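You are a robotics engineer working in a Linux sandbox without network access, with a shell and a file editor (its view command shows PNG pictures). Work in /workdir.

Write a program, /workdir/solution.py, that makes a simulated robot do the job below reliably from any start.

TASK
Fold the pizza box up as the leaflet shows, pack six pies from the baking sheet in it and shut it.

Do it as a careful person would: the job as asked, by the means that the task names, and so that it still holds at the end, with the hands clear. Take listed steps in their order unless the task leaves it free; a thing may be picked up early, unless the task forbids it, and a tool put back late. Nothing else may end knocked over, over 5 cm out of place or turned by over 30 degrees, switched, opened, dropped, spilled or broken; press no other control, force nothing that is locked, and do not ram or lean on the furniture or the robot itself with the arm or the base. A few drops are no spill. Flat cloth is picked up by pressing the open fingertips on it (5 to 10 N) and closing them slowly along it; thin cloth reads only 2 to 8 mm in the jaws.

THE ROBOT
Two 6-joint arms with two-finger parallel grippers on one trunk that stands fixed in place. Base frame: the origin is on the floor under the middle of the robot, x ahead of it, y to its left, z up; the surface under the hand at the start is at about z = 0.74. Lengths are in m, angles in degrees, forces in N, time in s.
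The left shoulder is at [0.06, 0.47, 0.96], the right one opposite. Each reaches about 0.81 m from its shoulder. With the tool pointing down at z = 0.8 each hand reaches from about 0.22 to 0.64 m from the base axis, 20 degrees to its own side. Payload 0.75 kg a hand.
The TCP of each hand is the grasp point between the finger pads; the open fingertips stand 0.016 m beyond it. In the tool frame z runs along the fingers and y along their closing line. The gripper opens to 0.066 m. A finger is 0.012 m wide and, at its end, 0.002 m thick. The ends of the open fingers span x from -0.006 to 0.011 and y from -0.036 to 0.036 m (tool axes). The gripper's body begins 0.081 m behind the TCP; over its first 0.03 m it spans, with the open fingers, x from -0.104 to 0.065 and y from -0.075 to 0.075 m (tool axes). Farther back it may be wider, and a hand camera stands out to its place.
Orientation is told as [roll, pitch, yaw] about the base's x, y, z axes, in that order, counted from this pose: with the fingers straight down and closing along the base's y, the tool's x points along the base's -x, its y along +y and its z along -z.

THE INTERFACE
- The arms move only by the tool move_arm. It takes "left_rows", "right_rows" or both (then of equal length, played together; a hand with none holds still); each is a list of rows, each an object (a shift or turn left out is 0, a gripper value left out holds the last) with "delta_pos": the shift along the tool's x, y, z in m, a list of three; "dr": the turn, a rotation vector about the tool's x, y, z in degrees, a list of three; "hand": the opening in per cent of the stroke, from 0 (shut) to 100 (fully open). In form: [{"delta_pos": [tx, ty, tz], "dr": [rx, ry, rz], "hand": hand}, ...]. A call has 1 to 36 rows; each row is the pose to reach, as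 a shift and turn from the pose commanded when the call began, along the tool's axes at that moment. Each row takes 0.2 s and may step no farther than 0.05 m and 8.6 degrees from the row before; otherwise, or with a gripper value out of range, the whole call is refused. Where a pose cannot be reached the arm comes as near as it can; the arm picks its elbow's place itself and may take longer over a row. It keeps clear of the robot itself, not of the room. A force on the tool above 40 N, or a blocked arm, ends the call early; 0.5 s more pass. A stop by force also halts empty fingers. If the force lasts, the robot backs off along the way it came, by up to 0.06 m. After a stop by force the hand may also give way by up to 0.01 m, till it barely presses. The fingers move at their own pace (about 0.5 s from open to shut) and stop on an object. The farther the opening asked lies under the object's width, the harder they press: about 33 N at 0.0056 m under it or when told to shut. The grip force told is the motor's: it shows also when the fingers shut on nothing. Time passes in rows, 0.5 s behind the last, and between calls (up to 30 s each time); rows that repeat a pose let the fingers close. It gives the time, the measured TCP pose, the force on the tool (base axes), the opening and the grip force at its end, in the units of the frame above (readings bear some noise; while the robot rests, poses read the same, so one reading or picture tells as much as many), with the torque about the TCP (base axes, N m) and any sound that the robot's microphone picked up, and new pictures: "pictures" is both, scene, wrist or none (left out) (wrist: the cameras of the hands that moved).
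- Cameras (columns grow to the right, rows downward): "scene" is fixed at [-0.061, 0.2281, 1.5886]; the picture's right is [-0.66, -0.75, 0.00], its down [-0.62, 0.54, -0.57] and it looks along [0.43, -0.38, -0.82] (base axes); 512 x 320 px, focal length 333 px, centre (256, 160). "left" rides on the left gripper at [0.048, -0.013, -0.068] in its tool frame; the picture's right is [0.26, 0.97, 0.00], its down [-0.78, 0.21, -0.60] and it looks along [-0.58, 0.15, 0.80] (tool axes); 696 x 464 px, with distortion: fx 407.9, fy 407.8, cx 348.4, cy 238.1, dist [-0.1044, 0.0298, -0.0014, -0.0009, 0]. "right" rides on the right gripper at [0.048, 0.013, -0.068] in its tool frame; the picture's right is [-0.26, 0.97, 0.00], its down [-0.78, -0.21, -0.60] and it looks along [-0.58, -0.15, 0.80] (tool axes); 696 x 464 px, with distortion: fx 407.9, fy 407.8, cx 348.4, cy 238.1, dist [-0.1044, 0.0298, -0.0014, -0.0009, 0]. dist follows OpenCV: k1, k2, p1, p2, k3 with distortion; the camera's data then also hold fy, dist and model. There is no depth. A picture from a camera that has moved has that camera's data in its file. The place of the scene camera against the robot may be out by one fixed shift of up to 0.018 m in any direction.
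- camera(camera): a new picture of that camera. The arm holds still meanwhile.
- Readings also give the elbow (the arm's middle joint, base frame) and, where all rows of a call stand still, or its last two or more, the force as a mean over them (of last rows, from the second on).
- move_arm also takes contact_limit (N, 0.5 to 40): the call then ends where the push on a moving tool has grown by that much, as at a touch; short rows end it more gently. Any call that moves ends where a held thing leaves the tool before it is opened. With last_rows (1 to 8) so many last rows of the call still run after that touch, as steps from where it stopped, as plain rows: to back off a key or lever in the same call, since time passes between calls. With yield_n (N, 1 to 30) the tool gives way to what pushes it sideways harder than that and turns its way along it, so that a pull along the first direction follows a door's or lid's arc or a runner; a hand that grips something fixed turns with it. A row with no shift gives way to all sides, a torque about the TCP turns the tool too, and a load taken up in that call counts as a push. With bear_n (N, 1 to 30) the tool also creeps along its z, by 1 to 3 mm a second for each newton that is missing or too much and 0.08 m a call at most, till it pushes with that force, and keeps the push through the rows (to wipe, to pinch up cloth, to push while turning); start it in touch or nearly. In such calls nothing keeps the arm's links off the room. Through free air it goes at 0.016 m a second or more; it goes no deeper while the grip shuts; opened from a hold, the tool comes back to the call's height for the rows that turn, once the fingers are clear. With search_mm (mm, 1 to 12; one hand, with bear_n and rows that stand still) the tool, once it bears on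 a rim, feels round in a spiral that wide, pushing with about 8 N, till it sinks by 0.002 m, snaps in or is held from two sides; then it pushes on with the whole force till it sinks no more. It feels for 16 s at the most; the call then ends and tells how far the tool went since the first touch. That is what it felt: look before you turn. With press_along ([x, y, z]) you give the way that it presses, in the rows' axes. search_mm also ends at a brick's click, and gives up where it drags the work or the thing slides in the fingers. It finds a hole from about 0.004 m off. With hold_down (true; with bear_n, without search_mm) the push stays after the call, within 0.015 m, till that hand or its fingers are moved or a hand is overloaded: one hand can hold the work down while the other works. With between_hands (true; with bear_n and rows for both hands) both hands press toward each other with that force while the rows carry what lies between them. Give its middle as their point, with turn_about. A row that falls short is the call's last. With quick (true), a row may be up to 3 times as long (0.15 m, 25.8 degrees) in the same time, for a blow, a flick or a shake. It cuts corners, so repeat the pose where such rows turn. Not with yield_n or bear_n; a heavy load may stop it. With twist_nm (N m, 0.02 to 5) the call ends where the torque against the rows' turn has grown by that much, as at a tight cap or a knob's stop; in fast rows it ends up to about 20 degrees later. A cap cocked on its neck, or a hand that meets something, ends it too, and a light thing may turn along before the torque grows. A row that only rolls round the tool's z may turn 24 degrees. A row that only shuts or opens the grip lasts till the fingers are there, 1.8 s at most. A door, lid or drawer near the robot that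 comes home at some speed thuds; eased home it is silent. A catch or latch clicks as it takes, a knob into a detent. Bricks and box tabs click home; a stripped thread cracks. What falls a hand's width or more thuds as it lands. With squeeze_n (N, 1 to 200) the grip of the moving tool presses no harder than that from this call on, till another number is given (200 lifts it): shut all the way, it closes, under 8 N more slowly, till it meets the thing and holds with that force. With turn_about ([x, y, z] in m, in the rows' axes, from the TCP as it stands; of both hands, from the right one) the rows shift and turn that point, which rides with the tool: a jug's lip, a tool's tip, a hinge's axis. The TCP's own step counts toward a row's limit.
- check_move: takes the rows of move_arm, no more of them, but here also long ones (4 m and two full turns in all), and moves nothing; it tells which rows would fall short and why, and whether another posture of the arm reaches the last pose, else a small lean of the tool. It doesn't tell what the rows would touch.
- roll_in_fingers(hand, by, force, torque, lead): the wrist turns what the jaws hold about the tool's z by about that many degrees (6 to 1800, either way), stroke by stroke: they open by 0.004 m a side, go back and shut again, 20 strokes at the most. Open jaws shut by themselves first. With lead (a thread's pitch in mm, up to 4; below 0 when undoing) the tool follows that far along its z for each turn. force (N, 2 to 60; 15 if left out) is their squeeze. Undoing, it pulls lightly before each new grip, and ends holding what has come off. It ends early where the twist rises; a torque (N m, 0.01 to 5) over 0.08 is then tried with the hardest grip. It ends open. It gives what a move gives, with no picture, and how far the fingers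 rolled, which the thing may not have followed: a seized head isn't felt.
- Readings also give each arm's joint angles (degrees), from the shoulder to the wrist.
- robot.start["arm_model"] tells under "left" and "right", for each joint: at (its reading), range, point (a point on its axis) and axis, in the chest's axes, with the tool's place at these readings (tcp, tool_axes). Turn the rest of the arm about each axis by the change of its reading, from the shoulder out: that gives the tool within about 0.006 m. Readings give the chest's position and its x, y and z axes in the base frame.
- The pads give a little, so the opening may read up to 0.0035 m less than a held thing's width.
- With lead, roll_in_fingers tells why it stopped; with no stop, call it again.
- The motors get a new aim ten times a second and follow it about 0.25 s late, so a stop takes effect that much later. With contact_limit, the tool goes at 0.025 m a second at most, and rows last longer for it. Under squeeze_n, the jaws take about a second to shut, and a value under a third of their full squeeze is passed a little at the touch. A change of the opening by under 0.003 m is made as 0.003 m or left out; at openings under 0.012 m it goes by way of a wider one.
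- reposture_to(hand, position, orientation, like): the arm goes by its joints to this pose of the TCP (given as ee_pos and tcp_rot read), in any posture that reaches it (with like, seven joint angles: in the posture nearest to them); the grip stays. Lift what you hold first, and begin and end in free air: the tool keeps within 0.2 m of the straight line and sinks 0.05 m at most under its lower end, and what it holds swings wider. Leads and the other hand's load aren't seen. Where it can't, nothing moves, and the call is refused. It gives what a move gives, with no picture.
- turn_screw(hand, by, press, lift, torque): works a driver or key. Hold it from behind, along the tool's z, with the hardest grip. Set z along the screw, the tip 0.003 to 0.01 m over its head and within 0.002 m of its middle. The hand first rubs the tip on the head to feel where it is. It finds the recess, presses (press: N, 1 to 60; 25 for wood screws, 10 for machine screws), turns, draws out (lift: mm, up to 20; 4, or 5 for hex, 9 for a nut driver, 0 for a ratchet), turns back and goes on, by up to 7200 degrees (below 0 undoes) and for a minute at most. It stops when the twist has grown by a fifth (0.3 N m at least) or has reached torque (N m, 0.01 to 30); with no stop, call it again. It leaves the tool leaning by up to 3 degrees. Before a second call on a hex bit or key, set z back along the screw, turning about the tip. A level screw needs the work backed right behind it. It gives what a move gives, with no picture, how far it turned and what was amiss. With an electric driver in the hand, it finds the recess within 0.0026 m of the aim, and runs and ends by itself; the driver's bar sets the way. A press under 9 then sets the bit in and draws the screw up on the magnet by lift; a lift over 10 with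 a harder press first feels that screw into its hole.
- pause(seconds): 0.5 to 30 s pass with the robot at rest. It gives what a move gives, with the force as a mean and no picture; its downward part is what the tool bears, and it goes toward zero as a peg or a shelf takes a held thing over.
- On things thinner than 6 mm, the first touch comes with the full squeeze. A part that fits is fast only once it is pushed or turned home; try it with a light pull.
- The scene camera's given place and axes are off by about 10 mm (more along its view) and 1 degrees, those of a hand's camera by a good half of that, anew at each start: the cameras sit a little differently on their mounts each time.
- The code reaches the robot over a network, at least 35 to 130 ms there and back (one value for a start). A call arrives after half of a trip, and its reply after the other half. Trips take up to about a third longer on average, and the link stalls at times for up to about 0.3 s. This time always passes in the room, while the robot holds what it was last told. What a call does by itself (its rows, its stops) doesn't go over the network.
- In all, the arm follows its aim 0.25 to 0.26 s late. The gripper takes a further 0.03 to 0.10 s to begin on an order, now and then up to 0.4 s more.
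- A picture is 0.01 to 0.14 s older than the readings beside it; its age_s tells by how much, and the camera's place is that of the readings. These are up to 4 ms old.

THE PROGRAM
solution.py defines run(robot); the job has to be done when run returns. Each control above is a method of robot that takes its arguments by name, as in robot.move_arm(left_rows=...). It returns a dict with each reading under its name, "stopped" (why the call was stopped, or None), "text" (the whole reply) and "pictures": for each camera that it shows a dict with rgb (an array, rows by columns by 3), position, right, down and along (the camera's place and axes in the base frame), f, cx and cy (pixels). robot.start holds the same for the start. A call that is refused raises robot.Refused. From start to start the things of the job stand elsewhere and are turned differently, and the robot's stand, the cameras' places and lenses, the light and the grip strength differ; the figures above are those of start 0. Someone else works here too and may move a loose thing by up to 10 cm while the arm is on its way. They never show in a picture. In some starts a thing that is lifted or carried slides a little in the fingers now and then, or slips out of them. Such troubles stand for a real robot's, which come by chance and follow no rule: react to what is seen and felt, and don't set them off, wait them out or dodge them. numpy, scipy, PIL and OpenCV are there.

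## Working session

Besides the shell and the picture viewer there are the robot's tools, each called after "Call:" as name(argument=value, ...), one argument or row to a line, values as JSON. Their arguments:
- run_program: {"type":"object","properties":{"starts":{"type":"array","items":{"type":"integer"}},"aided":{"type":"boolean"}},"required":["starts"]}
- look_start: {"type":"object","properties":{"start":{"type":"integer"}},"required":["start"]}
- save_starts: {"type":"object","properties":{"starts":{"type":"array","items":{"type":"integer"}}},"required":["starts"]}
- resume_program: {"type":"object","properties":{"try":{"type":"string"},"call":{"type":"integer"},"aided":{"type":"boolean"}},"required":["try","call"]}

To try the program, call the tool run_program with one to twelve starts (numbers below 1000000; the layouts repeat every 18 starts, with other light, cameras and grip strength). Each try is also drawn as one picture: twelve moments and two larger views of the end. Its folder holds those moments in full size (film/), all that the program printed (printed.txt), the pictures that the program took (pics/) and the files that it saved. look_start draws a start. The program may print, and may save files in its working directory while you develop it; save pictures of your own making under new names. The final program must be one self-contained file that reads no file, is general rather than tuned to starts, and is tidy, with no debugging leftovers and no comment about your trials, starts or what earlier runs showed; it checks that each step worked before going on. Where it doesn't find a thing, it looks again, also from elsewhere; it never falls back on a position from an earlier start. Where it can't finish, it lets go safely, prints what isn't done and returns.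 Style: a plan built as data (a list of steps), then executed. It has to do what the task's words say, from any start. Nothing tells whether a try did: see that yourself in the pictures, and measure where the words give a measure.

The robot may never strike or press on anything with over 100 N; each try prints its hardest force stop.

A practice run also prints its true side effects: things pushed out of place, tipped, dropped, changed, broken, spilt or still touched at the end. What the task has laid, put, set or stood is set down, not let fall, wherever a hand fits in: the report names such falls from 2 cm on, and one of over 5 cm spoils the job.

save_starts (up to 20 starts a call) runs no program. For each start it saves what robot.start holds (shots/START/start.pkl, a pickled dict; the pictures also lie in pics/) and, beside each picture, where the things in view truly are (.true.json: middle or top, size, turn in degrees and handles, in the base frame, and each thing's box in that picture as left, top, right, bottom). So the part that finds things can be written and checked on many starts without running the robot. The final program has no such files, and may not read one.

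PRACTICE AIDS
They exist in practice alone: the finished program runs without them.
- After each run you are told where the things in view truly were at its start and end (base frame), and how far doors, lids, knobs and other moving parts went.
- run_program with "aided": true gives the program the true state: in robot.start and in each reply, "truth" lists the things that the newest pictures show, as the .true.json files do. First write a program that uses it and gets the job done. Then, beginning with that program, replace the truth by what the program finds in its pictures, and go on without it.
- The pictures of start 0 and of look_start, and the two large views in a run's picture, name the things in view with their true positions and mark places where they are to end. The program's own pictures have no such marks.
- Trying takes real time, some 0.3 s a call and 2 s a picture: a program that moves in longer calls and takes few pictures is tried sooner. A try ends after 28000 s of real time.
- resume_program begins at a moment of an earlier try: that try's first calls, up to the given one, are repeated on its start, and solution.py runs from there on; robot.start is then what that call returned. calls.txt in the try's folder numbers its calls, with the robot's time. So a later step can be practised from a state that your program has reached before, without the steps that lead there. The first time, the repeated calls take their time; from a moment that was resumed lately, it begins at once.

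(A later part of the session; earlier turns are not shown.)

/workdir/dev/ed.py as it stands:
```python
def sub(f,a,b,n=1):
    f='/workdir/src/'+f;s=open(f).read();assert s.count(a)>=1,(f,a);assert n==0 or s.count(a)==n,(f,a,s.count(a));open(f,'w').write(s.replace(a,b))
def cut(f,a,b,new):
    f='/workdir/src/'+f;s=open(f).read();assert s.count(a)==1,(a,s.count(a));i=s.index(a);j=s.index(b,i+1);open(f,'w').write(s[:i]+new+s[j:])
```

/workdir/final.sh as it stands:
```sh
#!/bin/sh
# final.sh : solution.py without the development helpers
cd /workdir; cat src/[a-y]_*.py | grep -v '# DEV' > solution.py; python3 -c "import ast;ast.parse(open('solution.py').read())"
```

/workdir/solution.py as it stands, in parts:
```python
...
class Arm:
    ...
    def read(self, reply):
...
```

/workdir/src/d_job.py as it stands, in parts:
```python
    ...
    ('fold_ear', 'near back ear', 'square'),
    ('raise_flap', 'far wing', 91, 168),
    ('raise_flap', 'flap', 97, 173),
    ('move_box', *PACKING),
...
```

```bash
cd /workdir; python3 - <<'E'
import sys
sys.path.insert(0,'dev')
from ed import *
sub('d_job.py',"    ('raise_flap', 'far wing', 91, 168),\n","")
E
sed -n 252,428p src/d_job.py
```

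```text
        raise Trouble(f'the {name} does not stay up')

    def gripping(self, name, point, lift=0., way=Y):
        """The right hand coming down on a standing panel, its fingertips at a point of it."""
        F = frames(self.box)[name]
        across = F[:3, 2]
        down = unit(across * across[2] - Z)
        T = pose(np.c_[np.cross(across, down), across, down], carry(F, point) - lift * down)
        return T if T[:3, 0] @ way < 0 else T @ turn(Z, 180)

    def take_side(self, name, along, height):
        """Take a side between the fingers so high above its crease, and set it upright as they close."""
        arm, spot = self.right, np.sign(PANELS[name].middle[0]) * (PANELS[name].at + height) * X + along * Y
        out, self.box[name] = 9 * self.crease(name)[:3, 0], 94
        arm.swing(shift(*out) @ self.gripping(name, spot, 90))
        arm.travel([shift(*out) @ self.gripping(name, spot, lift) for lift in (70, 0)], 44)
        arm.travel([self.gripping(name, spot)] * 4, 0, squeeze_n=200)
        show(self, name, 'take')     # DEV
        self.box[name] = 88

    def leave_side(self):
        self.right.nudge([(shift(), 26)] * 3)
        self.right.rise(70)

    def slide_blank(self, way, spin):
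        """Slide the flat card over the table under the fingertips, set where the pull also turns it the right way."""
        arm, aside = self.right, way @ self.level()[:3, 0]
        ahead = np.clip(-BLANK_GYRATION ** 2 * np.radians(spin) * aside / (aside ** 2 + 100), 0, 175)
        for share in (1, .75, .5, .25, 0):
            spot = self.level() @ hand_at(30, BLANK_MIDDLE + ahead * share, 0, 90)
            if arm.reaches(spot) and arm.reaches(shift(z=90) @ spot):
                break
        arm.swing(shift(z=90) @ spot)
        arm.travel([shift(z=height) @ spot for height in (40, 6)], 0, step=12)
        arm.press(12)
        arm.bear(12, [(shift(*way * t), None) for t in ramp(int(np.clip(norm(way) / 5, 4, 36)))], 5 * unit(way))
        show(self, 'far side', 'slide')     # DEV
        arm.ease([(shift(z=12 * t), None) for t in ramp(3)])
        arm.rise(90)

    def move_box(self, place, play):
        """Set the box at that place, unless it stands there; by its far side once that is up."""
        self.station, self.play = dict(zip(('x', 'y', 'yaw'), place)), play
        for _ in range(5):
            self.look(lambda: self.level() @ hand_at(50, -60, 125, 90))
            x, y, spin = (self.station[key] - self.box[key] for key in self.station)
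            flat = max(self.box['far side'], self.box['near side']) < 70
            if np.hypot(x, y) < 22 if flat else np.hypot(x, y) < 12 and abs(spin) < 3.5:
                return
            if flat:
                self.slide_blank(np.array([x, y, 0]), spin)
                self.box.update(x=self.station['x'], y=self.station['y'])
            else:
                motion = box_pose(dict(self.box, **self.station)) @ inv(box_pose(self.box))
                self.take_side('far side', -40, 25)
                self.right.travel([motion @ self.right.pose], step=15, angle=3)
                self.leave_side()
                self.box.update(self.station)
        raise Trouble('the box does not move to its place')

    def fetch_box(self):
        """Bring the box back if it has strayed from where it is worked on. True if it had."""
        strayed = (abs(np.array([self.box[key] for key in self.station]) - list(self.station.values())) > self.play).any()
        if strayed:
            self.move_box(self.station.values(), self.play)
        return strayed

    def fold_ear(self, name, sweep):
        """Hold the base down with one fingertip, and sweep the ear in with the other finger."""
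        arm, (x, y), path, back, due = self.right, *SWEEPS[sweep]
        sx, sy = np.sign(PANELS[name].middle[:2])
        self.overview(sy)
        for _ in range(3):
            if self.fetch_box():
                self.overview(sy)
            C = self.level() @ shift(x * sx - 1.5, y * sy) @ turn(Z, 90 * sy - path[0][0] * sx * sy)
            arm.travel([astride(C, -sy, 0, height, 4) for height in (110, 55, 22)], STROKE)
            arm.settle(astride(C, -sy, 0, 6, 4), STROKE, step=8)
            arm.press(19)
            show(self, name, 'press')     # DEV
            for (before, _), (after, width) in zip(path + back, path[1:] + back):
                arm.pivot(19, -sy, sx * sy * Z, before - after, width)
                show(self, name, 'turn')     # DEV
                if (after, width) == path[-1]:
                    arm.read(self.robot.pause(seconds=10))
            inward = self.level()[:3, :3] @ [-sx * max(x - 68, 0), -3 * sy, 0]     # clear of the side, which would cling
            arm.ease([(shift(z=12 * t), None) for t in ramp(3)] + [(shift(*12 * Z + inward * t), None) for t in ramp(3)])
            arm.rise(100)
            self.box[name] = due
            self.overview(sy, {name: 8})
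            if self.box[name] > due - 15:
                return
        raise Trouble(f'the {name} does not stay in')

    def roll_over(self):
        """Draw the front wall upright by its inner wall, and press that down over the ears."""
        arm = self.right

        def follow(before, stops, further):
            for after in np.array(stops) - [further, 0, 0, 0]:
                path = [before + (after - before) * t for t in ramp(8)]
                path = [(astride(C, sign, -out, high, 0, width), width, -force * Z) for out, high, width, force in path]
                if not arm.follow(path, step=4, squeeze_n=200) and after[1] < 30:
                    arm.follow(path[-1:], step=4, squeeze_n=200)
                show(self, 'front', 'roll')     # DEV
                before = after
            return before

        for attempt in range(3):
            for name in ('far side', 'near side'):
                self.take_side(name, 40, 18)
                self.leave_side()
            self.inspect('front')
            C, sign = self.crease('front'), self.over('front', 0)[1]
            out, high = self.profile('front', 'lip', 28)
            here = np.array([out + 12, np.clip(high + 1, 64, 73), 60, 0])
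            arm.travel([astride(C, sign, -here[0] - 6, 120, 0, 60)], 60)
            arm.settle(astride(C, sign, -here[0], here[1], 0, 60))
            for first, further, due in (((-30, here[1] - 3.5, 60, 1), 0, 47), ((-48, 58, 60, 2), 8, 50.5)):
                here = follow(here, [first] + ROLL[0], further)
                if arm.pose[2, 3] - self.table < due or further and attempt == 2:       # else the ears prop the inner wall
                    return follow(here, ROLL[1], further)
            arm.rise(80, STROKE)
            self.raise_flap('front', 52)

    def lock_front(self):
        """Pinch the inner wall against the front wall, and rock the hand till the tabs have clicked into their slots."""
        arm, C = self.right, self.crease('front')
        arm.clicks = 0

        def rock(change, lift, width, count, **options):
            tips = arm.pose[:3, 3]
            arm.nudge([(shift(z=lift * t) @ about(tips, C[:3, 1], -change * t), width) for t in ramp(count)], **options)
            show(self, 'front', 'rock')     # DEV

        for height in (20, 14, 24, 14, 18):
            arm.nudge([(shift(), 0)] * 5, squeeze_n=200)
            show(self, 'front', 'shut')     # DEV
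            if arm.width < 4.5:
                break
            for change in (6, 6, -6, -6, -6, -5, 5, 6):      # the tabs scrape over the base
                if arm.width > 12:
                    rock(change, 0, 0, 3)
            for squeeze in (11, 18, 7):
                for change, lift in ((0, 0), (5, -1.5), (5, -1.5), (-10, 0)):
                    if arm.width < 12 and arm.clicks < 2:
                        rock(change, lift, 0, 5, squeeze_n=squeeze)
            arm.nudge([(shift(), width) for width in (16, 20, 24, 28, 32)], squeeze_n=200)
            rock(-np.degrees(np.arcsin(arm.pose[:3, 2] @ C[:3, 0])), self.table + height - arm.pose[2, 3], None, 4)
            if arm.clicks:
                self.box.update(front=90, top=81, lip=98)
                self.box['x'], self.box['y'] = carry(self.level(), [0, carry(inv(self.level()), arm.pose[:3, 3])[1] - 103, 0])[:2]
                return arm.rise(90)
        arm.nudge([(shift(*-20 * t * C[:3, 0]), 32 + 34 * t) for t in ramp(5)], squeeze_n=200)
        self.box.update(front=48, top=75, lip=35)
        raise Trouble('the tabs of the front wall have not clicked home')

    def close_front(self):
        self.raise_flap('front', 50)
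        self.roll_over()
        self.lock_front()

    # -------------------------------------------------------------- the lid

    def hold_box(self):
        """The left hand takes the near side, so that the box stays down."""
        arm, B = self.left, self.level()
        for tilt in range(46, 60, 3):
            T = B @ hand_at(-101.6, 52, 39, -90, -tilt)
            if arm.reaches(T):
                break
        arm.swing(shift(z=70) @ T @ shift(z=-40))
        arm.travel([shift(z=20) @ T @ shift(z=-40)], 40)
        arm.settle(T, 40, step=12)
        arm.travel([T] * 4, 0, squeeze_n=200)
        if not .8 < arm.width < 9:
            raise Trouble('the left hand has missed the near side')
```

```bash
cd /workdir; ./build.sh exp/e1.py; cd dev; rm -f /tmp/fk/out.txt; time timeout 500 python3 fake.py | tail -5; grep -n '!!' /tmp/fk/out.txt | head; tail -3 /tmp/fk/out.txt; cd ..; diff src_ctx17/d_job.py src/d_job.py; diff src_ctx17/b_box.py src/b_box.py; diff src_ctx17/a_arm.py src/a_arm.py
```

```text
TROUBLE the lid does not stay down 639
   again: the lid does not stay down
TROUBLE the lid does not stay down
== end @ 639
15,16c15,16
<     [(-24, 63, 60, 1), (-49, 56, 60, 3), (-49, 47, 60, 9), (-48, 39, 58, 9)],
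<     [(-48, 36, 44, 6), (-64, 28, 38, 5), (-60, 18, 31, 3)]]
---
>     [(-57, 57.5, 62, 3), (-57, 47, 63, 9), (-56, 39, 61, 9)],
>     [(-56, 36, 48, 6), (-68, 28, 38, 5), (-64, 18, 31, 3)]]
72a73
>         lower = [{name: known[name] - less} for name in hinges for less in (15, 30) if name in CREASES and known[name] > 65]
76,77c77,78
<         for start in [known, rough] + [climb(views, dict(rough, x=rough['x'] + x, y=rough['y'] + y), dict(spread, x=1, y=1))
<                                        for x, y in ((0, 8), (0, -8), (8, 0), (-8, 0))]:
---
>         others = lower + [dict(x=rough['x'] + x, y=rough['y'] + y) for x, y in ((0, 8), (0, -8), (8, 0), (-8, 0))]
>         for start in [known, rough] + [climb(views, {**rough, **other}, {**spread, **dict.fromkeys(other, 1)}) for other in others]:
246c247
<             if goal is None or self.box[name] < 41:
---
>             if goal is None or self.box[name] < (47 if name == 'flap' else 41):
365,375c366,373
<             here = np.array([self.profile('front', 'lip', 17)[0] + 12, 65, 60, 0])
<             arm.travel([astride(C, sign, -here[0] - 6, 115, 0, 60)], 60)
<             arm.settle(astride(C, sign, -here[0], 65, 0, 60))
<             for further in (0, 9, 18):      # where the box has slid along, the fingertip has too short a lever
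<                 here = follow(here, [(-40, 57, 60, 2)] + ROLL[0][1:] if further else ROLL[0], further)
<                 height = arm.pose[2, 3] - self.table
<                 if height < 47:
<                     break
<             if height < 47 or attempt == 2:
<                 follow(here, ROLL[1], further)
<                 return
---
>             out, high = self.profile('front', 'lip', 28)
>             here = np.array([out + 12, np.clip(high + 1, 64, 73), 60, 0])
>             arm.travel([astride(C, sign, -here[0] - 6, 120, 0, 60)], 60)
>             arm.settle(astride(C, sign, -here[0], here[1], 0, 60))
>             for first, further, due in (((-30, here[1] - 3.5, 60, 1), 0, 47), ((-48, 58, 60, 2), 8, 50.5)):
>                 here = follow(here, [first] + ROLL[0], further)
>                 if arm.pose[2, 3] - self.table < due or further and attempt == 2:       # else the ears prop the inner wall
>                     return follow(here, ROLL[1], further)
376a375
>             self.raise_flap('front', 52)
707c706
<     ('raise_flap', 'far side', 87, 153),
---
>     ('raise_flap', 'far side', 89, 153),
709c708
<     ('raise_flap', 'near side', 87, 153),
---
>     ('raise_flap', 'near side', 89, 153),
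724a724
>     ('raise_flap', 'flap', 97, 173),
real	0m7.580s
user	0m7.355s
sys	0m0.222s
```

```bash
cd /workdir; ./final.sh; wc solution.py; grep -n "DEV\|VERBOSE" solution.py; awk 'length>135' solution.py | wc -l; cp -r src src_ctx18; python3 -c "import ast;ast.parse(open('solution.py').read())"
```

```text
 1409  9186 72829 solution.py
0
```

Call:
run_program(
  starts=[120,121,122,123,124,125,126,127,128,129,130,131],
)

```text
start 120: the program ran to its end; ended at 2502 s after 1179 calls; force stops 3, the hardest at 44 N; side effects: none; picture: runs/086_start120/film.png
truly, at the start (base frame, m): pizza box middle [0.404, -0.238, 0.741], turned 160.0 degrees; pie middle [0.459, 0.137, 0.755], turned 134.0 degrees; pizza box inside top [0.404, -0.24, 0.743], turned 160.0 degrees; pie middle [0.342, 0.149, 0.755], turned -14.0 degrees; pie middle [0.33, 0.032, 0.755], turned 60.0 degrees; pie middle [0.278, 0.096, 0.755], turned -51.0 degrees; pie middle [0.394, 0.085, 0.755], turned 97.0 degrees; pie middle [0.406, 0.201, 0.755], turned 23.0 degrees; baking sheet middle [0.368, 0.117, 0.744], turned -51.0 degrees; pizza box right front ear middle [0.331, -0.07, 0.741], turned to -0.0 degrees (shut 90.0, open 0.0); pizza box right side middle [0.285, -0.194, 0.741], turned to 0.0 degrees (shut 90.0, open 0.0); pizza box front wall middle [0.45, -0.114, 0.741], turned to -0.0 degrees (shut 90.0, open 0.0); pizza box wall top middle [0.46, -0.087, 0.741], turned to -0.0 degrees (shut 90.0, open 0.0); pizza box inner wall middle [0.47, -0.06, 0.741], turned to 0.0 degrees (shut 90.0, open 0.0); pizza box right back ear middle [0.24, -0.318, 0.741], turned to 0.0 degrees (shut 90.0, open 0.0); pizza box back wall middle [0.359, -0.362, 0.741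], turned to -0.0 degrees (shut 90.0, open 0.0)
truly, at the end (base frame, m): pizza box inside top [0.404, -0.234, 0.743], turned 179.0 degrees; pie middle [0.403, -0.212, 0.754], turned -61.0 degrees; baking sheet middle [0.368, 0.117, 0.744], turned -51.0 degrees; pizza box back wall middle [0.402, -0.339, 0.767], turned to 90.4 degrees (shut 90.0, open 0.0); pizza box lid middle [0.404, -0.237, 0.789], turned to 91.8 degrees (shut 90.0, open 0.0); pizza box right side middle [0.303, -0.23, 0.767], turned to 89.7 degrees (shut 90.0, open 0.0); pizza box left side middle [0.505, -0.235, 0.767], turned to 91.5 degrees (shut 90.0, open 0.0); pizza box wall top middle [0.407, -0.129, 0.793], turned to 81.9 degrees (shut 90.0, open 0.0); pizza box lid flap middle [0.407, -0.141, 0.764], turned to 101.4 degrees (shut 90.0, open 0.0); pizza box inner wall middle [0.407, -0.133, 0.768], turned to 97.3 degrees (shut 90.0, open 0.0); pizza box front wall middle [0.407, -0.126, 0.767], turned to 89.5 degrees (shut 90.0, open 0.0)
truly, parts that move: pizza box right front ear turns from 90 (shut) to 0 (open) degrees: -0 at the start, -38.6 to 128 on the way, 89.6 at the end; pizza box right side turns from 90 (shut) to 0 (open) degrees: 0 at the start, 0 to 149.2 on the way, 89.7 at the end; pizza box front wall turns from 90 (shut) to 0 (open) degrees: -0 at the start, -0.1 to 93.7 on the way, 89.5 at the end; pizza box wall top turns from 90 (shut) to 0 (open) degrees: -0 at the start, -0 to 129.9 on the way, 81.9 at the end; pizza box inner wall turns from 90 (shut) to 0 (open) degrees: 0 at the start, -0.9 to 110.1 on the way, 97.3 at the end; pizza box right back ear turns from 90 (shut) to 0 (open) degrees: 0 at the start, -38.5 to 140.5 on the way, 84.7 at the end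; pizza box back wall turns from 90 (shut) to 0 (open) degrees: -0 at the start, -0.1 to 90.5 on the way, 90.4 at the end; pizza box lid turns from 90 (shut) to 0 (open) degrees: 0 at the start, -0.1 to 91.8 on the way, 91.8 at the end
The box is folded, packed and shut.

start 121: the program ran to its end; ended at 1277 s after 644 calls; force stops 1, the hardest at 40 N; side effects: none; picture: runs/086_start121/film.png
truly, at the start (base frame, m): pizza box middle [0.348, -0.313, 0.741], turned -178.0 degrees; pie middle [0.236, 0.046, 0.755], turned -86.0 degrees; pizza box inside top [0.348, -0.314, 0.743], turned -178.0 degrees; pie middle [0.401, 0.057, 0.755], turned -12.0 degrees; pie middle [0.324, -0.031, 0.755], turned 62.0 degrees; pie middle [0.242, -0.037, 0.755], turned 25.0 degrees; pie middle [0.319, 0.051, 0.755], turned -49.0 degrees; pie middle [0.407, -0.026, 0.755], turned 99.0 degrees; pizza box left side middle [0.475, -0.309, 0.741], turned to 0.0 degrees (shut 90.0, open 0.0); box leaflet middle [0.643, -0.332, 0.873], turned -90.0 degrees; pizza box left front ear middle [0.471, -0.176, 0.741], turned to -0.0 degrees (shut 90.0, open 0.0); baking sheet middle [0.322, 0.01, 0.744], turned -86.0 degrees; pizza box front wall middle [0.344, -0.18, 0.741], turned to -0.0 degrees (shut 90.0, open 0.0); pizza box left back ear middle [0.479, -0.44, 0.741], turned to 0.0 degrees (shut 90.0, open 0.0); pizza box wall top middle [0.343, -0.152, 0.741], turned to -0.0 degrees (shut 90.0, open 0.0); pizza box back wall middle [0.352, -0.445, 0.741], turned to -0.0 degrees (shut 90.0, open 0.0)
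truly, at the end (base frame, m): pizza box middle [0.405, -0.429, 0.742], turned -177.0 degrees; pie middle [0.236, 0.046, 0.755], turned -86.0 degrees; pizza box inside top [0.405, -0.431, 0.743], turned -177.0 degrees; pie middle [0.401, 0.057, 0.755], turned -12.0 degrees; pie middle [0.324, -0.031, 0.755], turned 62.0 degrees; pie middle [0.242, -0.037, 0.755], turned 25.0 degrees; pie middle [0.319, 0.051, 0.755], turned -49.0 degrees; pie middle [0.407, -0.026, 0.755], turned 99.0 degrees; pizza box right side middle [0.303, -0.434, 0.767], turned to 87.7 degrees (shut 90.0, open 0.0); pizza box right front ear middle [0.326, -0.323, 0.768], turned to 77.3 degrees (shut 90.0, open 0.0); pizza box right back ear middle [0.334, -0.548, 0.768], turned to 64.6 degrees (shut 90.0, open 0.0); pizza box inner wall middle [0.398, -0.27, 0.782], turned to 73.8 degrees (shut 90.0, open 0.0); pizza box front wall middle [0.399, -0.298, 0.748], turned to 14.4 degrees (shut 90.0, open 0.0); pizza box wall top middle [0.398, -0.27, 0.756], turned to 8.5 degrees (shut 90.0, open 0.0); pizza box left front ear middle [0.476, -0.313, 0.769], turned to 69.8 degrees (shut 90.0, open 0.0); pizza box left side middle [0.509, -0.425, 0.767], turned to 85.0 degrees (shut 90.0, open 0.0)
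truly, parts that move: pizza box left side turns from 90 (shut) to 0 (open) degrees: 0 at the start, 0 to 151.7 on the way, 85 at the end; pizza box left front ear turns from 90 (shut) to 0 (open) degrees: -0 at the start, -47.7 to 117.9 on the way, 69.8 at the end; pizza box front wall turns from 90 (shut) to 0 (open) degrees: -0 at the start, -0.1 to 94.2 on the way, 14.4 at the end; pizza box left back ear turns from 90 (shut) to 0 (open) degrees: 0 at the start, -47.7 to 121.2 on the way, 70.8 at the end; pizza box wall top turns from 90 (shut) to 0 (open) degrees: -0 at the start, -0 to 24.9 on the way, 8.5 at the end; pizza box back wall turns from 90 (shut) to 0 (open) degrees: -0 at the start, -0.2 to 0.2 on the way, -0 at the end; pizza box inner wall turns from 90 (shut) to 0 (open) degrees: 0 at the start, -0.3 to 140.2 on the way, 73.8 at the end; pizza box right side turns from 90 (shut) to 0 (open) degrees: 0 at the start, 0 to 150.1 on the way, 87.7 at the end
Stopped: the tabs of the front wall have not clicked home. Not done: close_front, move_box (398, -320, 1), raise_flap far wing, move_box (415, -320, 2), raise_flap near wing, move_box (400, -235, 0), raise_flap flap, fold_ear far back ear, fold_ear near back ear, raise_flap flap, move_box (400, -235, 0), raise_back, pack, move_box (400, -235, 0), shut_lid, press_lid, withdraw

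start 122: the program ran to its end; ended at 2208 s after 1039 calls; force stops 3, the hardest at 46 N; side effects: none; picture: runs/086_start122/film.png
truly, at the start (base frame, m): pizza box middle [0.3, -0.251, 0.741], turned -161.0 degrees; pie middle [0.45, 0.109, 0.755], turned 154.0 degrees; pizza box inside top [0.3, -0.252, 0.743], turned -161.0 degrees; pie middle [0.338, 0.231, 0.755], turned -132.0 degrees; pie middle [0.389, 0.053, 0.755], turned 43.0 degrees; pie middle [0.333, 0.114, 0.755], turned 80.0 degrees; pie middle [0.394, 0.17, 0.755], turned -169.0 degrees; pie middle [0.276, 0.175, 0.755], turned 117.0 degrees; baking sheet middle [0.363, 0.142, 0.744], turned 43.0 degrees; pizza box left front ear middle [0.376, -0.084, 0.741], turned to -0.0 degrees (shut 90.0, open 0.0); pizza box front wall middle [0.256, -0.126, 0.741], turned to -0.0 degrees (shut 90.0, open 0.0); pizza box wall top middle [0.246, -0.098, 0.741], turned to -0.0 degrees (shut 90.0, open 0.0); pizza box inner wall middle [0.237, -0.072, 0.741], turned to 0.0 degrees (shut 90.0, open 0.0); pizza box left side middle [0.42, -0.209, 0.741], turned to 0.0 degrees (shut 90.0, open 0.0); pizza box left back ear middle [0.463, -0.333, 0.741], turned to 0.0 degrees (shut 90.0, open 0.0); pizza box back wall middle [0.343, -0.375, 0.741], turned to -0.0 degrees (shut 90.0, open 0.0)
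truly, at the end (base frame, m): pizza box inside top [0.394, -0.239, 0.743], turned 179.0 degrees; pie middle [0.394, -0.221, 0.754], turned 159.0 degrees; baking sheet middle [0.363, 0.142, 0.744], turned 43.0 degrees; pizza box back wall middle [0.393, -0.344, 0.767], turned to 90.5 degrees (shut 90.0, open 0.0); pizza box lid middle [0.394, -0.242, 0.789], turned to 91.6 degrees (shut 90.0, open 0.0); pizza box right side middle [0.293, -0.236, 0.767], turned to 89.9 degrees (shut 90.0, open 0.0); pizza box left side middle [0.495, -0.238, 0.767], turned to 91.4 degrees (shut 90.0, open 0.0); pizza box wall top middle [0.395, -0.134, 0.793], turned to 81.5 degrees (shut 90.0, open 0.0); pizza box lid flap middle [0.395, -0.145, 0.765], turned to 99.5 degrees (shut 90.0, open 0.0); pizza box inner wall middle [0.395, -0.137, 0.768], turned to 97.6 degrees (shut 90.0, open 0.0); pizza box front wall middle [0.396, -0.13, 0.767], turned to 89.5 degrees (shut 90.0, open 0.0)
truly, parts that move: pizza box left front ear turns from 90 (shut) to 0 (open) degrees: -0 at the start, -54.5 to 128.4 on the way, 89.6 at the end; pizza box front wall turns from 90 (shut) to 0 (open) degrees: -0 at the start, -0.1 to 97.4 on the way, 89.5 at the end; pizza box wall top turns from 90 (shut) to 0 (open) degrees: -0 at the start, -0 to 126.1 on the way, 81.5 at the end; pizza box inner wall turns from 90 (shut) to 0 (open) degrees: 0 at the start, -1.1 to 109.5 on the way, 97.6 at the end; pizza box left side turns from 90 (shut) to 0 (open) degrees: 0 at the start, 0 to 153.5 on the way, 91.4 at the end; pizza box left back ear turns from 90 (shut) to 0 (open) degrees: 0 at the start, -54.5 to 159.8 on the way, 95.3 at the end; pizza box back wall turns from 90 (shut) to 0 (open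) degrees: -0 at the start, -0.6 to 90.5 on the way, 90.5 at the end; pizza box right back ear turns from 90 (shut) to 0 (open) degrees: 0 at the start, -53.9 to 141.9 on the way, 90 at the end
The box is folded, packed and shut.

start 123: the program ran to its end; ended at 2599 s after 1259 calls; force stops 2, the hardest at 42 N; side effects: none; picture: runs/086_start123/film.png
truly, at the start (base frame, m): pizza box middle [0.393, -0.24, 0.741], turned -160.0 degrees; pie middle [0.443, 0.103, 0.755], turned 37.0 degrees; pizza box inside top [0.393, -0.242, 0.743], turned -160.0 degrees; pie middle [0.549, 0.152, 0.755], turned -37.0 degrees; pie middle [0.365, 0.132, 0.755], turned 0.0 degrees; pie middle [0.52, 0.074, 0.755], turned 74.0 degrees; pie middle [0.394, 0.21, 0.755], turned -111.0 degrees; pie middle [0.472, 0.181, 0.755], turned -74.0 degrees; pizza box front wall middle [0.348, -0.115, 0.741], turned to -0.0 degrees (shut 90.0, open 0.0); pizza box wall top middle [0.339, -0.088, 0.741], turned to -0.0 degrees (shut 90.0, open 0.0); pizza box inner wall middle [0.329, -0.062, 0.741], turned to 0.0 degrees (shut 90.0, open 0.0); pizza box right front ear middle [0.228, -0.158, 0.741], turned to -0.0 degrees (shut 90.0, open 0.0); pizza box right side middle [0.273, -0.283, 0.741], turned to 0.0 degrees (shut 90.0, open 0.0); pizza box left front ear middle [0.468, -0.073, 0.741], turned to -0.0 degrees (shut 90.0, open 0.0); pizza box left side middle [0.512, -0.198, 0.741], turned to 0.0 degrees (shut 90.0, open 0.0); pizza box back wall middle [0.437, -0.365, 0.741], turned to -0.0 degrees (shut 90.0, open 0.0)
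truly, at the end (base frame, m): pizza box inside top [0.401, -0.233, 0.743], turned 178.0 degrees; pie middle [0.4, -0.216, 0.754], turned -120.0 degrees; pizza box back wall middle [0.396, -0.338, 0.767], turned to 90.0 degrees (shut 90.0, open 0.0); baking sheet middle [0.457, 0.142, 0.744], turned -111.0 degrees; pizza box lid middle [0.401, -0.236, 0.789], turned to 92.1 degrees (shut 90.0, open 0.0); pizza box right side middle [0.299, -0.227, 0.767], turned to 89.4 degrees (shut 90.0, open 0.0); pizza box left side middle [0.501, -0.236, 0.767], turned to 91.5 degrees (shut 90.0, open 0.0); pizza box wall top middle [0.405, -0.128, 0.793], turned to 81.7 degrees (shut 90.0, open 0.0); pizza box lid flap middle [0.405, -0.14, 0.764], turned to 101.7 degrees (shut 90.0, open 0.0); pizza box inner wall middle [0.405, -0.132, 0.768], turned to 97.5 degrees (shut 90.0, open 0.0); pizza box front wall middle [0.405, -0.125, 0.767], turned to 89.5 degrees (shut 90.0, open 0.0)
truly, parts that move: pizza box front wall turns from 90 (shut) to 0 (open) degrees: -0 at the start, -0.1 to 102.8 on the way, 89.5 at the end; pizza box wall top turns from 90 (shut) to 0 (open) degrees: -0 at the start, -0 to 126 on the way, 81.7 at the end; pizza box inner wall turns from 90 (shut) to 0 (open) degrees: 0 at the start, -1 to 110.2 on the way, 97.5 at the end; pizza box right front ear turns from 90 (shut) to 0 (open) degrees: -0 at the start, -39.2 to 149.2 on the way, 89.6 at the end; pizza box right side turns from 90 (shut) to 0 (open) degrees: 0 at the start, 0 to 149.3 on the way, 89.4 at the end; pizza box left front ear turns from 90 (shut) to 0 (open) degrees: -0 at the start, -42.6 to 145.6 on the way, 89.6 at the end; pizza box left side turns from 90 (shut) to 0 (open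) degrees: 0 at the start, 0 to 150.2 on the way, 91.5 at the end; pizza box back wall turns from 90 (shut) to 0 (open) degrees: -0 at the start, -0.2 to 90.5 on the way, 90 at the end
The box is folded, packed and shut.

start 124: the program ran to its end; ended at 2287 s after 1120 calls; force stops 5, the hardest at 43 N; side effects: none; picture: runs/086_start124/film.png
truly, at the start (base frame, m): pizza box middle [0.287, -0.304, 0.741], turned -165.0 degrees; pie middle [0.432, 0.062, 0.755], turned -150.0 degrees; pizza box inside top [0.288, -0.305, 0.743], turned -165.0 degrees; pie middle [0.359, 0.154, 0.755], turned -76.0 degrees; pie middle [0.349, 0.072, 0.755], turned -39.0 degrees; pie middle [0.339, -0.01, 0.755], turned -2.0 degrees; pie middle [0.422, -0.02, 0.755], turned -113.0 degrees; pie middle [0.442, 0.144, 0.755], turned 173.0 degrees; pizza box left front ear middle [0.376, -0.143, 0.741], turned to -0.0 degrees (shut 90.0, open 0.0); pizza box left side middle [0.41, -0.271, 0.741], turned to 0.0 degrees (shut 90.0, open 0.0); pizza box front wall middle [0.254, -0.176, 0.741], turned to -0.0 degrees (shut 90.0, open 0.0); baking sheet middle [0.39, 0.067, 0.744], turned 173.0 degrees; pizza box wall top middle [0.246, -0.148, 0.741], turned to -0.0 degrees (shut 90.0, open 0.0); pizza box inner wall middle [0.239, -0.12, 0.741], turned to 0.0 degrees (shut 90.0, open 0.0); pizza box left back ear middle [0.444, -0.398, 0.741], turned to 0.0 degrees (shut 90.0, open 0.0); pizza box back wall middle [0.321, -0.431, 0.741], turned to -0.0 degrees (shut 90.0, open 0.0)
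truly, at the end (base frame, m): pizza box inside top [0.393, -0.24, 0.743], turned -179.0 degrees; pie middle [0.394, -0.221, 0.754], turned 102.0 degrees; pizza box back wall middle [0.394, -0.344, 0.767], turned to 90.5 degrees (shut 90.0, open 0.0); pizza box lid middle [0.393, -0.243, 0.789], turned to 91.5 degrees (shut 90.0, open 0.0); pizza box right side middle [0.291, -0.239, 0.767], turned to 89.8 degrees (shut 90.0, open 0.0); baking sheet middle [0.39, 0.067, 0.744], turned 173.0 degrees; pizza box left side middle [0.493, -0.237, 0.767], turned to 91.4 degrees (shut 90.0, open 0.0); pizza box wall top middle [0.392, -0.135, 0.793], turned to 82.5 degrees (shut 90.0, open 0.0); box leaflet middle [0.635, -0.338, 0.873], turned -84.0 degrees; pizza box lid flap middle [0.392, -0.145, 0.765], turned to 97.7 degrees (shut 90.0, open 0.0); pizza box inner wall middle [0.392, -0.138, 0.768], turned to 96.6 degrees (shut 90.0, open 0.0); pizza box front wall middle [0.392, -0.131, 0.767], turned to 89.5 degrees (shut 90.0, open 0.0)
truly, parts that move: pizza box left front ear turns from 90 (shut) to 0 (open) degrees: -0 at the start, -52 to 131.6 on the way, 89.6 at the end; pizza box left side turns from 90 (shut) to 0 (open) degrees: 0 at the start, 0 to 152.8 on the way, 91.4 at the end; pizza box front wall turns from 90 (shut) to 0 (open) degrees: -0 at the start, -0.1 to 99.1 on the way, 89.5 at the end; pizza box wall top turns from 90 (shut) to 0 (open) degrees: -0 at the start, -0 to 120.5 on the way, 82.5 at the end; pizza box inner wall turns from 90 (shut) to 0 (open) degrees: 0 at the start, -1.6 to 109.7 on the way, 96.6 at the end; pizza box left back ear turns from 90 (shut) to 0 (open) degrees: 0 at the start, -51.9 to 158.9 on the way, 94.8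 at the end; pizza box back wall turns from 90 (shut) to 0 (open) degrees: -0 at the start, -0.4 to 90.5 on the way, 90.5 at the end; pizza box right side turns from 90 (shut) to 0 (open) degrees: 0 at the start, 0 to 156.8 on the way, 89.8 at the end
The box is folded, packed and shut.

start 125: the program ran to its end; ended at 2443 s after 1224 calls; force stops 4, the hardest at 44 N; side effects: none; picture: runs/086_start125/film.png
truly, at the start (base frame, m): pizza box middle [0.429, -0.147, 0.741], turned 172.0 degrees; pie middle [0.436, 0.154, 0.755], turned 152.0 degrees; pizza box inside top [0.428, -0.149, 0.743], turned 172.0 degrees; pie middle [0.533, 0.219, 0.755], turned -134.0 degrees; pie middle [0.598, 0.121, 0.755], turned 78.0 degrees; pie middle [0.452, 0.236, 0.755], turned -97.0 degrees; pie middle [0.517, 0.138, 0.755], turned 115.0 degrees; pie middle [0.615, 0.203, 0.755], turned -171.0 degrees; pizza box right side middle [0.303, -0.129, 0.741], turned to 0.0 degrees (shut 90.0, open 0.0); pizza box right front ear middle [0.322, 0.003, 0.741], turned to -0.0 degrees (shut 90.0, open 0.0); pizza box front wall middle [0.448, -0.016, 0.741], turned to -0.0 degrees (shut 90.0, open 0.0); baking sheet middle [0.525, 0.179, 0.744], turned 78.0 degrees; pizza box right back ear middle [0.284, -0.259, 0.741], turned to 0.0 degrees (shut 90.0, open 0.0); pizza box wall top middle [0.452, 0.013, 0.741], turned to -0.0 degrees (shut 90.0, open 0.0); pizza box inner wall middle [0.456, 0.041, 0.741], turned to 0.0 degrees (shut 90.0, open 0.0); pizza box back wall middle [0.41, -0.278, 0.741], turned to -0.0 degrees (shut 90.0, open 0.0)
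truly, at the end (base frame, m): pizza box inside top [0.398, -0.239, 0.743], turned 179.0 degrees; pie middle [0.401, -0.222, 0.754], turned 100.0 degrees; pizza box back wall middle [0.395, -0.344, 0.767], turned to 89.9 degrees (shut 90.0, open 0.0); pizza box lid middle [0.398, -0.242, 0.789], turned to 92.2 degrees (shut 90.0, open 0.0); baking sheet middle [0.525, 0.179, 0.744], turned 78.0 degrees; pizza box right lid wing middle [0.3, -0.237, 0.768], turned to 87.9 degrees (shut 90.0, open 0.0); pizza box right side middle [0.296, -0.235, 0.767], turned to 89.5 degrees (shut 90.0, open 0.0); pizza box left side middle [0.499, -0.24, 0.767], turned to 91.5 degrees (shut 90.0, open 0.0); pizza box wall top middle [0.4, -0.134, 0.793], turned to 81.7 degrees (shut 90.0, open 0.0); pizza box lid flap middle [0.4, -0.147, 0.765], turned to 103.2 degrees (shut 90.0, open 0.0); pizza box inner wall middle [0.4, -0.137, 0.768], turned to 97.4 degrees (shut 90.0, open 0.0); pizza box front wall middle [0.4, -0.13, 0.767], turned to 89.5 degrees (shut 90.0, open 0.0)
truly, parts that move: pizza box right side turns from 90 (shut) to 0 (open) degrees: 0 at the start, 0 to 150.7 on the way, 89.5 at the end; pizza box right front ear turns from 90 (shut) to 0 (open) degrees: -0 at the start, -45.3 to 132.9 on the way, 89.6 at the end; pizza box front wall turns from 90 (shut) to 0 (open) degrees: -0 at the start, -0.1 to 97.5 on the way, 89.5 at the end; pizza box right back ear turns from 90 (shut) to 0 (open) degrees: 0 at the start, -45.4 to 139.2 on the way, 89.6 at the end; pizza box wall top turns from 90 (shut) to 0 (open) degrees: -0 at the start, -0 to 125.3 on the way, 81.7 at the end; pizza box inner wall turns from 90 (shut) to 0 (open) degrees: 0 at the start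, -1 to 108.6 on the way, 97.4 at the end; pizza box back wall turns from 90 (shut) to 0 (open) degrees: -0 at the start, -0.1 to 90.5 on the way, 89.9 at the end; pizza box left side turns from 90 (shut) to 0 (open) degrees: 0 at the start, 0 to 147.3 on the way, 91.5 at the end
The box is folded, packed and shut.

start 126: the program ran to its end; ended at 2205 s after 1079 calls; force stops 1, the hardest at 46 N; side effects: none; picture: runs/086_start126/film.png
truly, at the start (base frame, m): pizza box middle [0.368, -0.277, 0.741], turned 178.0 degrees; pie middle [0.316, 0.184, 0.755], turned -74.0 degrees; pizza box inside top [0.368, -0.279, 0.743], turned 178.0 degrees; pie middle [0.413, 0.118, 0.755], turned 138.0 degrees; pie middle [0.479, 0.215, 0.755], turned -148.0 degrees; pie middle [0.331, 0.102, 0.755], turned 175.0 degrees; pie middle [0.494, 0.134, 0.755], turned 101.0 degrees; pie middle [0.397, 0.2, 0.755], turned -111.0 degrees; pizza box wall top middle [0.374, -0.116, 0.741], turned to -0.0 degrees (shut 90.0, open 0.0); pizza box front wall middle [0.373, -0.145, 0.741], turned to -0.0 degrees (shut 90.0, open 0.0); pizza box inner wall middle [0.375, -0.087, 0.741], turned to 0.0 degrees (shut 90.0, open 0.0); pizza box right front ear middle [0.246, -0.14, 0.741], turned to -0.0 degrees (shut 90.0, open 0.0); pizza box right side middle [0.241, -0.273, 0.741], turned to 0.0 degrees (shut 90.0, open 0.0); baking sheet middle [0.405, 0.159, 0.744], turned 101.0 degrees; pizza box left front ear middle [0.5, -0.149, 0.741], turned to -0.0 degrees (shut 90.0, open 0.0); pizza box left side middle [0.495, -0.281, 0.741], turned to 0.0 degrees (shut 90.0, open 0.0)
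truly, at the end (base frame, m): pizza box inside top [0.399, -0.233, 0.743], turned 179.0 degrees; pie middle [0.402, -0.214, 0.754], turned 123.0 degrees; baking sheet middle [0.405, 0.159, 0.744], turned 101.0 degrees; pizza box back wall middle [0.396, -0.338, 0.767], turned to 89.9 degrees (shut 90.0, open 0.0); pizza box lid middle [0.399, -0.237, 0.789], turned to 92.2 degrees (shut 90.0, open 0.0); pizza box right side middle [0.297, -0.229, 0.767], turned to 89.4 degrees (shut 90.0, open 0.0); pizza box left side middle [0.499, -0.234, 0.767], turned to 91.5 degrees (shut 90.0, open 0.0); pizza box wall top middle [0.401, -0.128, 0.793], turned to 81.0 degrees (shut 90.0, open 0.0); pizza box lid flap middle [0.401, -0.14, 0.764], turned to 101.1 degrees (shut 90.0, open 0.0); pizza box inner wall middle [0.401, -0.132, 0.768], turned to 98.1 degrees (shut 90.0, open 0.0)
truly, parts that move: pizza box wall top turns from 90 (shut) to 0 (open) degrees: -0 at the start, -0 to 125.6 on the way, 81 at the end; pizza box front wall turns from 90 (shut) to 0 (open) degrees: -0 at the start, -0.1 to 94 on the way, 89.5 at the end; pizza box inner wall turns from 90 (shut) to 0 (open) degrees: 0 at the start, -1.1 to 109.4 on the way, 98.1 at the end; pizza box right front ear turns from 90 (shut) to 0 (open) degrees: -0 at the start, -49.5 to 126.3 on the way, 89.6 at the end; pizza box right side turns from 90 (shut) to 0 (open) degrees: 0 at the start, 0 to 152.2 on the way, 89.4 at the end; pizza box left front ear turns from 90 (shut) to 0 (open) degrees: -0 at the start, -54.3 to 115.6 on the way, 89.6 at the end; pizza box left side turns from 90 (shut) to 0 (open) degrees: 0 at the start, 0 to 152.9 on the way, 91.5 at the end; pizza box back wall turns from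 90 (shut) to 0 (open) degrees: -0 at the start, -0.1 to 90.5 on the way, 89.9 at the end
The box is folded, packed and shut.

start 127: the program ran to its end; ended at 2297 s after 1107 calls; force stops 4, the hardest at 47 N; side effects: none; picture: runs/086_start127/film.png
truly, at the start (base frame, m): pizza box middle [0.398, -0.317, 0.741], turned 166.0 degrees; pie middle [0.398, 0.188, 0.755], turned 155.0 degrees; pizza box inside top [0.397, -0.318, 0.743], turned 166.0 degrees; pie middle [0.252, 0.074, 0.755], turned -20.0 degrees; pie middle [0.288, 0.149, 0.755], turned -57.0 degrees; pie middle [0.323, 0.224, 0.755], turned -94.0 degrees; pie middle [0.362, 0.113, 0.755], turned -168.0 degrees; pie middle [0.327, 0.038, 0.755], turned -131.0 degrees; baking sheet middle [0.325, 0.131, 0.744], turned 155.0 degrees; pizza box right front ear middle [0.306, -0.158, 0.741], turned to -0.0 degrees (shut 90.0, open 0.0); pizza box front wall middle [0.429, -0.188, 0.741], turned to -0.0 degrees (shut 90.0, open 0.0); pizza box wall top middle [0.436, -0.16, 0.741], turned to -0.0 degrees (shut 90.0, open 0.0); pizza box inner wall middle [0.443, -0.133, 0.741], turned to 0.0 degrees (shut 90.0, open 0.0); pizza box right side middle [0.274, -0.287, 0.741], turned to 0.0 degrees (shut 90.0, open 0.0); pizza box left front ear middle [0.553, -0.218, 0.741], turned to -0.0 degrees (shut 90.0, open 0.0); pizza box right back ear middle [0.243, -0.415, 0.741], turned to 0.0 degrees (shut 90.0, open 0.0)
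truly, at the end (base frame, m): pizza box inside top [0.398, -0.236, 0.743], turned 177.0 degrees; pie middle [0.402, -0.218, 0.754], turned -173.0 degrees; baking sheet middle [0.325, 0.131, 0.744], turned 155.0 degrees; pizza box back wall middle [0.393, -0.341, 0.767], turned to 90.0 degrees (shut 90.0, open 0.0); pizza box lid middle [0.398, -0.24, 0.789], turned to 92.2 degrees (shut 90.0, open 0.0); pizza box right lid wing middle [0.3, -0.232, 0.768], turned to 87.9 degrees (shut 90.0, open 0.0); pizza box right side middle [0.296, -0.23, 0.767], turned to 89.5 degrees (shut 90.0, open 0.0); pizza box left side middle [0.499, -0.239, 0.767], turned to 91.5 degrees (shut 90.0, open 0.0); pizza box wall top middle [0.403, -0.131, 0.793], turned to 81.6 degrees (shut 90.0, open 0.0); pizza box lid flap middle [0.402, -0.144, 0.765], turned to 102.7 degrees (shut 90.0, open 0.0); pizza box inner wall middle [0.402, -0.135, 0.768], turned to 97.5 degrees (shut 90.0, open 0.0)
truly, parts that move: pizza box right front ear turns from 90 (shut) to 0 (open) degrees: -0 at the start, -40.8 to 130.7 on the way, 89.6 at the end; pizza box front wall turns from 90 (shut) to 0 (open) degrees: -0 at the start, -0.1 to 90.6 on the way, 89.5 at the end; pizza box wall top turns from 90 (shut) to 0 (open) degrees: -0 at the start, -0 to 128.2 on the way, 81.6 at the end; pizza box inner wall turns from 90 (shut) to 0 (open) degrees: 0 at the start, -1.1 to 109.2 on the way, 97.5 at the end; pizza box right side turns from 90 (shut) to 0 (open) degrees: 0 at the start, 0 to 149.2 on the way, 89.5 at the end; pizza box left front ear turns from 90 (shut) to 0 (open) degrees: -0 at the start, -35 to 112.4 on the way, 89.6 at the end; pizza box right back ear turns from 90 (shut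) to 0 (open) degrees: 0 at the start, -40.8 to 140.4 on the way, 89.6 at the end; pizza box back wall turns from 90 (shut) to 0 (open) degrees: -0 at the start, -0.3 to 90.5 on the way, 90 at the end
The box is folded, packed and shut.

start 128: the program ran to its end; ended at 2229 s after 1099 calls; force stops 2, the hardest at 43 N; side effects: none; picture: runs/086_start128/film.png
truly, at the start (base frame, m): pizza box middle [0.45, -0.35, 0.741], turned 167.0 degrees; pie middle [0.624, 0.153, 0.755], turned -25.0 degrees; pizza box inside top [0.45, -0.352, 0.743], turned 167.0 degrees; pie middle [0.46, 0.178, 0.755], turned -99.0 degrees; pie middle [0.447, 0.096, 0.755], turned 12.0 degrees; pie middle [0.542, 0.165, 0.755], turned -62.0 degrees; pie middle [0.611, 0.071, 0.755], turned 86.0 degrees; pie middle [0.529, 0.083, 0.755], turned 49.0 degrees; pizza box right front ear middle [0.356, -0.192, 0.741], turned to -0.0 degrees (shut 90.0, open 0.0); pizza box right side middle [0.326, -0.321, 0.741], turned to 0.0 degrees (shut 90.0, open 0.0); pizza box front wall middle [0.48, -0.221, 0.741], turned to -0.0 degrees (shut 90.0, open 0.0); pizza box wall top middle [0.486, -0.193, 0.741], turned to -0.0 degrees (shut 90.0, open 0.0); pizza box inner wall middle [0.493, -0.166, 0.741], turned to 0.0 degrees (shut 90.0, open 0.0); baking sheet middle [0.535, 0.124, 0.744], turned -99.0 degrees; pizza box left front ear middle [0.604, -0.25, 0.741], turned to -0.0 degrees (shut 90.0, open 0.0); pizza box right back ear middle [0.296, -0.45, 0.741], turned to 0.0 degrees (shut 90.0, open 0.0)
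truly, at the end (base frame, m): pizza box inside top [0.4, -0.23, 0.743], turned 179.0 degrees; pie middle [0.405, -0.214, 0.754], turned -113.0 degrees; pizza box back wall middle [0.397, -0.335, 0.767], turned to 90.4 degrees (shut 90.0, open 0.0); pizza box lid middle [0.4, -0.233, 0.789], turned to 91.6 degrees (shut 90.0, open 0.0); pizza box right side middle [0.298, -0.226, 0.767], turned to 89.5 degrees (shut 90.0, open 0.0); baking sheet middle [0.535, 0.124, 0.744], turned -99.0 degrees; pizza box left side middle [0.501, -0.231, 0.767], turned to 91.5 degrees (shut 90.0, open 0.0); pizza box wall top middle [0.402, -0.125, 0.793], turned to 81.4 degrees (shut 90.0, open 0.0); pizza box lid flap middle [0.402, -0.137, 0.764], turned to 100.7 degrees (shut 90.0, open 0.0); pizza box inner wall middle [0.402, -0.129, 0.768], turned to 97.7 degrees (shut 90.0, open 0.0); pizza box front wall middle [0.402, -0.122, 0.767], turned to 89.5 degrees (shut 90.0, open 0.0)
truly, parts that move: pizza box right front ear turns from 90 (shut) to 0 (open) degrees: -0 at the start, -34.7 to 132.5 on the way, 89.6 at the end; pizza box right side turns from 90 (shut) to 0 (open) degrees: 0 at the start, 0 to 148.3 on the way, 89.5 at the end; pizza box front wall turns from 90 (shut) to 0 (open) degrees: -0 at the start, -0.1 to 90.5 on the way, 89.5 at the end; pizza box wall top turns from 90 (shut) to 0 (open) degrees: -0 at the start, -0 to 125.1 on the way, 81.4 at the end; pizza box inner wall turns from 90 (shut) to 0 (open) degrees: 0 at the start, -1.1 to 110.6 on the way, 97.7 at the end; pizza box left front ear turns from 90 (shut) to 0 (open) degrees: -0 at the start, -44.8 to 111.2 on the way, 89.6 at the end; pizza box right back ear turns from 90 (shut) to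 0 (open) degrees: 0 at the start, -34.6 to 141.1 on the way, 90.5 at the end; pizza box back wall turns from 90 (shut) to 0 (open) degrees: -0 at the start, -0.5 to 90.5 on the way, 90.4 at the end
The box is folded, packed and shut.

start 129: the program ran to its end; ended at 2173 s after 1047 calls; force stops 5, the hardest at 48 N; side effects: none; picture: runs/086_start129/film.png
truly, at the start (base frame, m): pizza box middle [0.329, -0.242, 0.741], turned -172.0 degrees; pie middle [0.443, 0.124, 0.755], turned 124.0 degrees; pizza box inside top [0.329, -0.244, 0.743], turned -172.0 degrees; pie middle [0.374, 0.078, 0.755], turned 161.0 degrees; pie middle [0.328, 0.148, 0.755], turned -88.0 degrees; pie middle [0.259, 0.102, 0.755], turned -51.0 degrees; pie middle [0.305, 0.032, 0.755], turned -162.0 degrees; pie middle [0.397, 0.194, 0.755], turned -125.0 degrees; baking sheet middle [0.351, 0.113, 0.744], turned 124.0 degrees; pizza box inner wall middle [0.302, -0.055, 0.741], turned to 0.0 degrees (shut 90.0, open 0.0); pizza box front wall middle [0.31, -0.112, 0.741], turned to -0.0 degrees (shut 90.0, open 0.0); pizza box wall top middle [0.306, -0.083, 0.741], turned to -0.0 degrees (shut 90.0, open 0.0); pizza box right front ear middle [0.184, -0.13, 0.741], turned to -0.0 degrees (shut 90.0, open 0.0); pizza box left front ear middle [0.436, -0.093, 0.741], turned to -0.0 degrees (shut 90.0, open 0.0); pizza box right side middle [0.203, -0.261, 0.741], turned to 0.0 degrees (shut 90.0, open 0.0); pizza box left side middle [0.455, -0.224, 0.741], turned to 0.0 degrees (shut 90.0, open 0.0)
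truly, at the end (base frame, m): pizza box inside top [0.401, -0.235, 0.743], turned -179.0 degrees; pie middle [0.403, -0.212, 0.754], turned 151.0 degrees; baking sheet middle [0.351, 0.113, 0.744], turned 124.0 degrees; pizza box right back ear middle [0.33, -0.338, 0.767], turned to 90.0 degrees (shut 90.0, open 0.0); pizza box back wall middle [0.404, -0.34, 0.767], turned to 90.4 degrees (shut 90.0, open 0.0); pizza box lid middle [0.401, -0.238, 0.789], turned to 91.7 degrees (shut 90.0, open 0.0); pizza box right lid wing middle [0.304, -0.238, 0.768], turned to 87.9 degrees (shut 90.0, open 0.0); pizza box right side middle [0.3, -0.236, 0.767], turned to 89.5 degrees (shut 90.0, open 0.0); pizza box left side middle [0.502, -0.231, 0.767], turned to 91.4 degrees (shut 90.0, open 0.0); pizza box wall top middle [0.399, -0.13, 0.793], turned to 81.9 degrees (shut 90.0, open 0.0); box leaflet middle [0.649, -0.424, 0.873], turned -88.0 degrees; pizza box lid flap middle [0.399, -0.142, 0.764], turned to 100.9 degrees (shut 90.0, open 0.0); pizza box inner wall middle [0.399, -0.134, 0.768], turned to 97.2 degrees (shut 90.0, open 0.0); pizza box front wall middle [0.399, -0.127, 0.767], turned to 89.5 degrees (shut 90.0, open 0.0)
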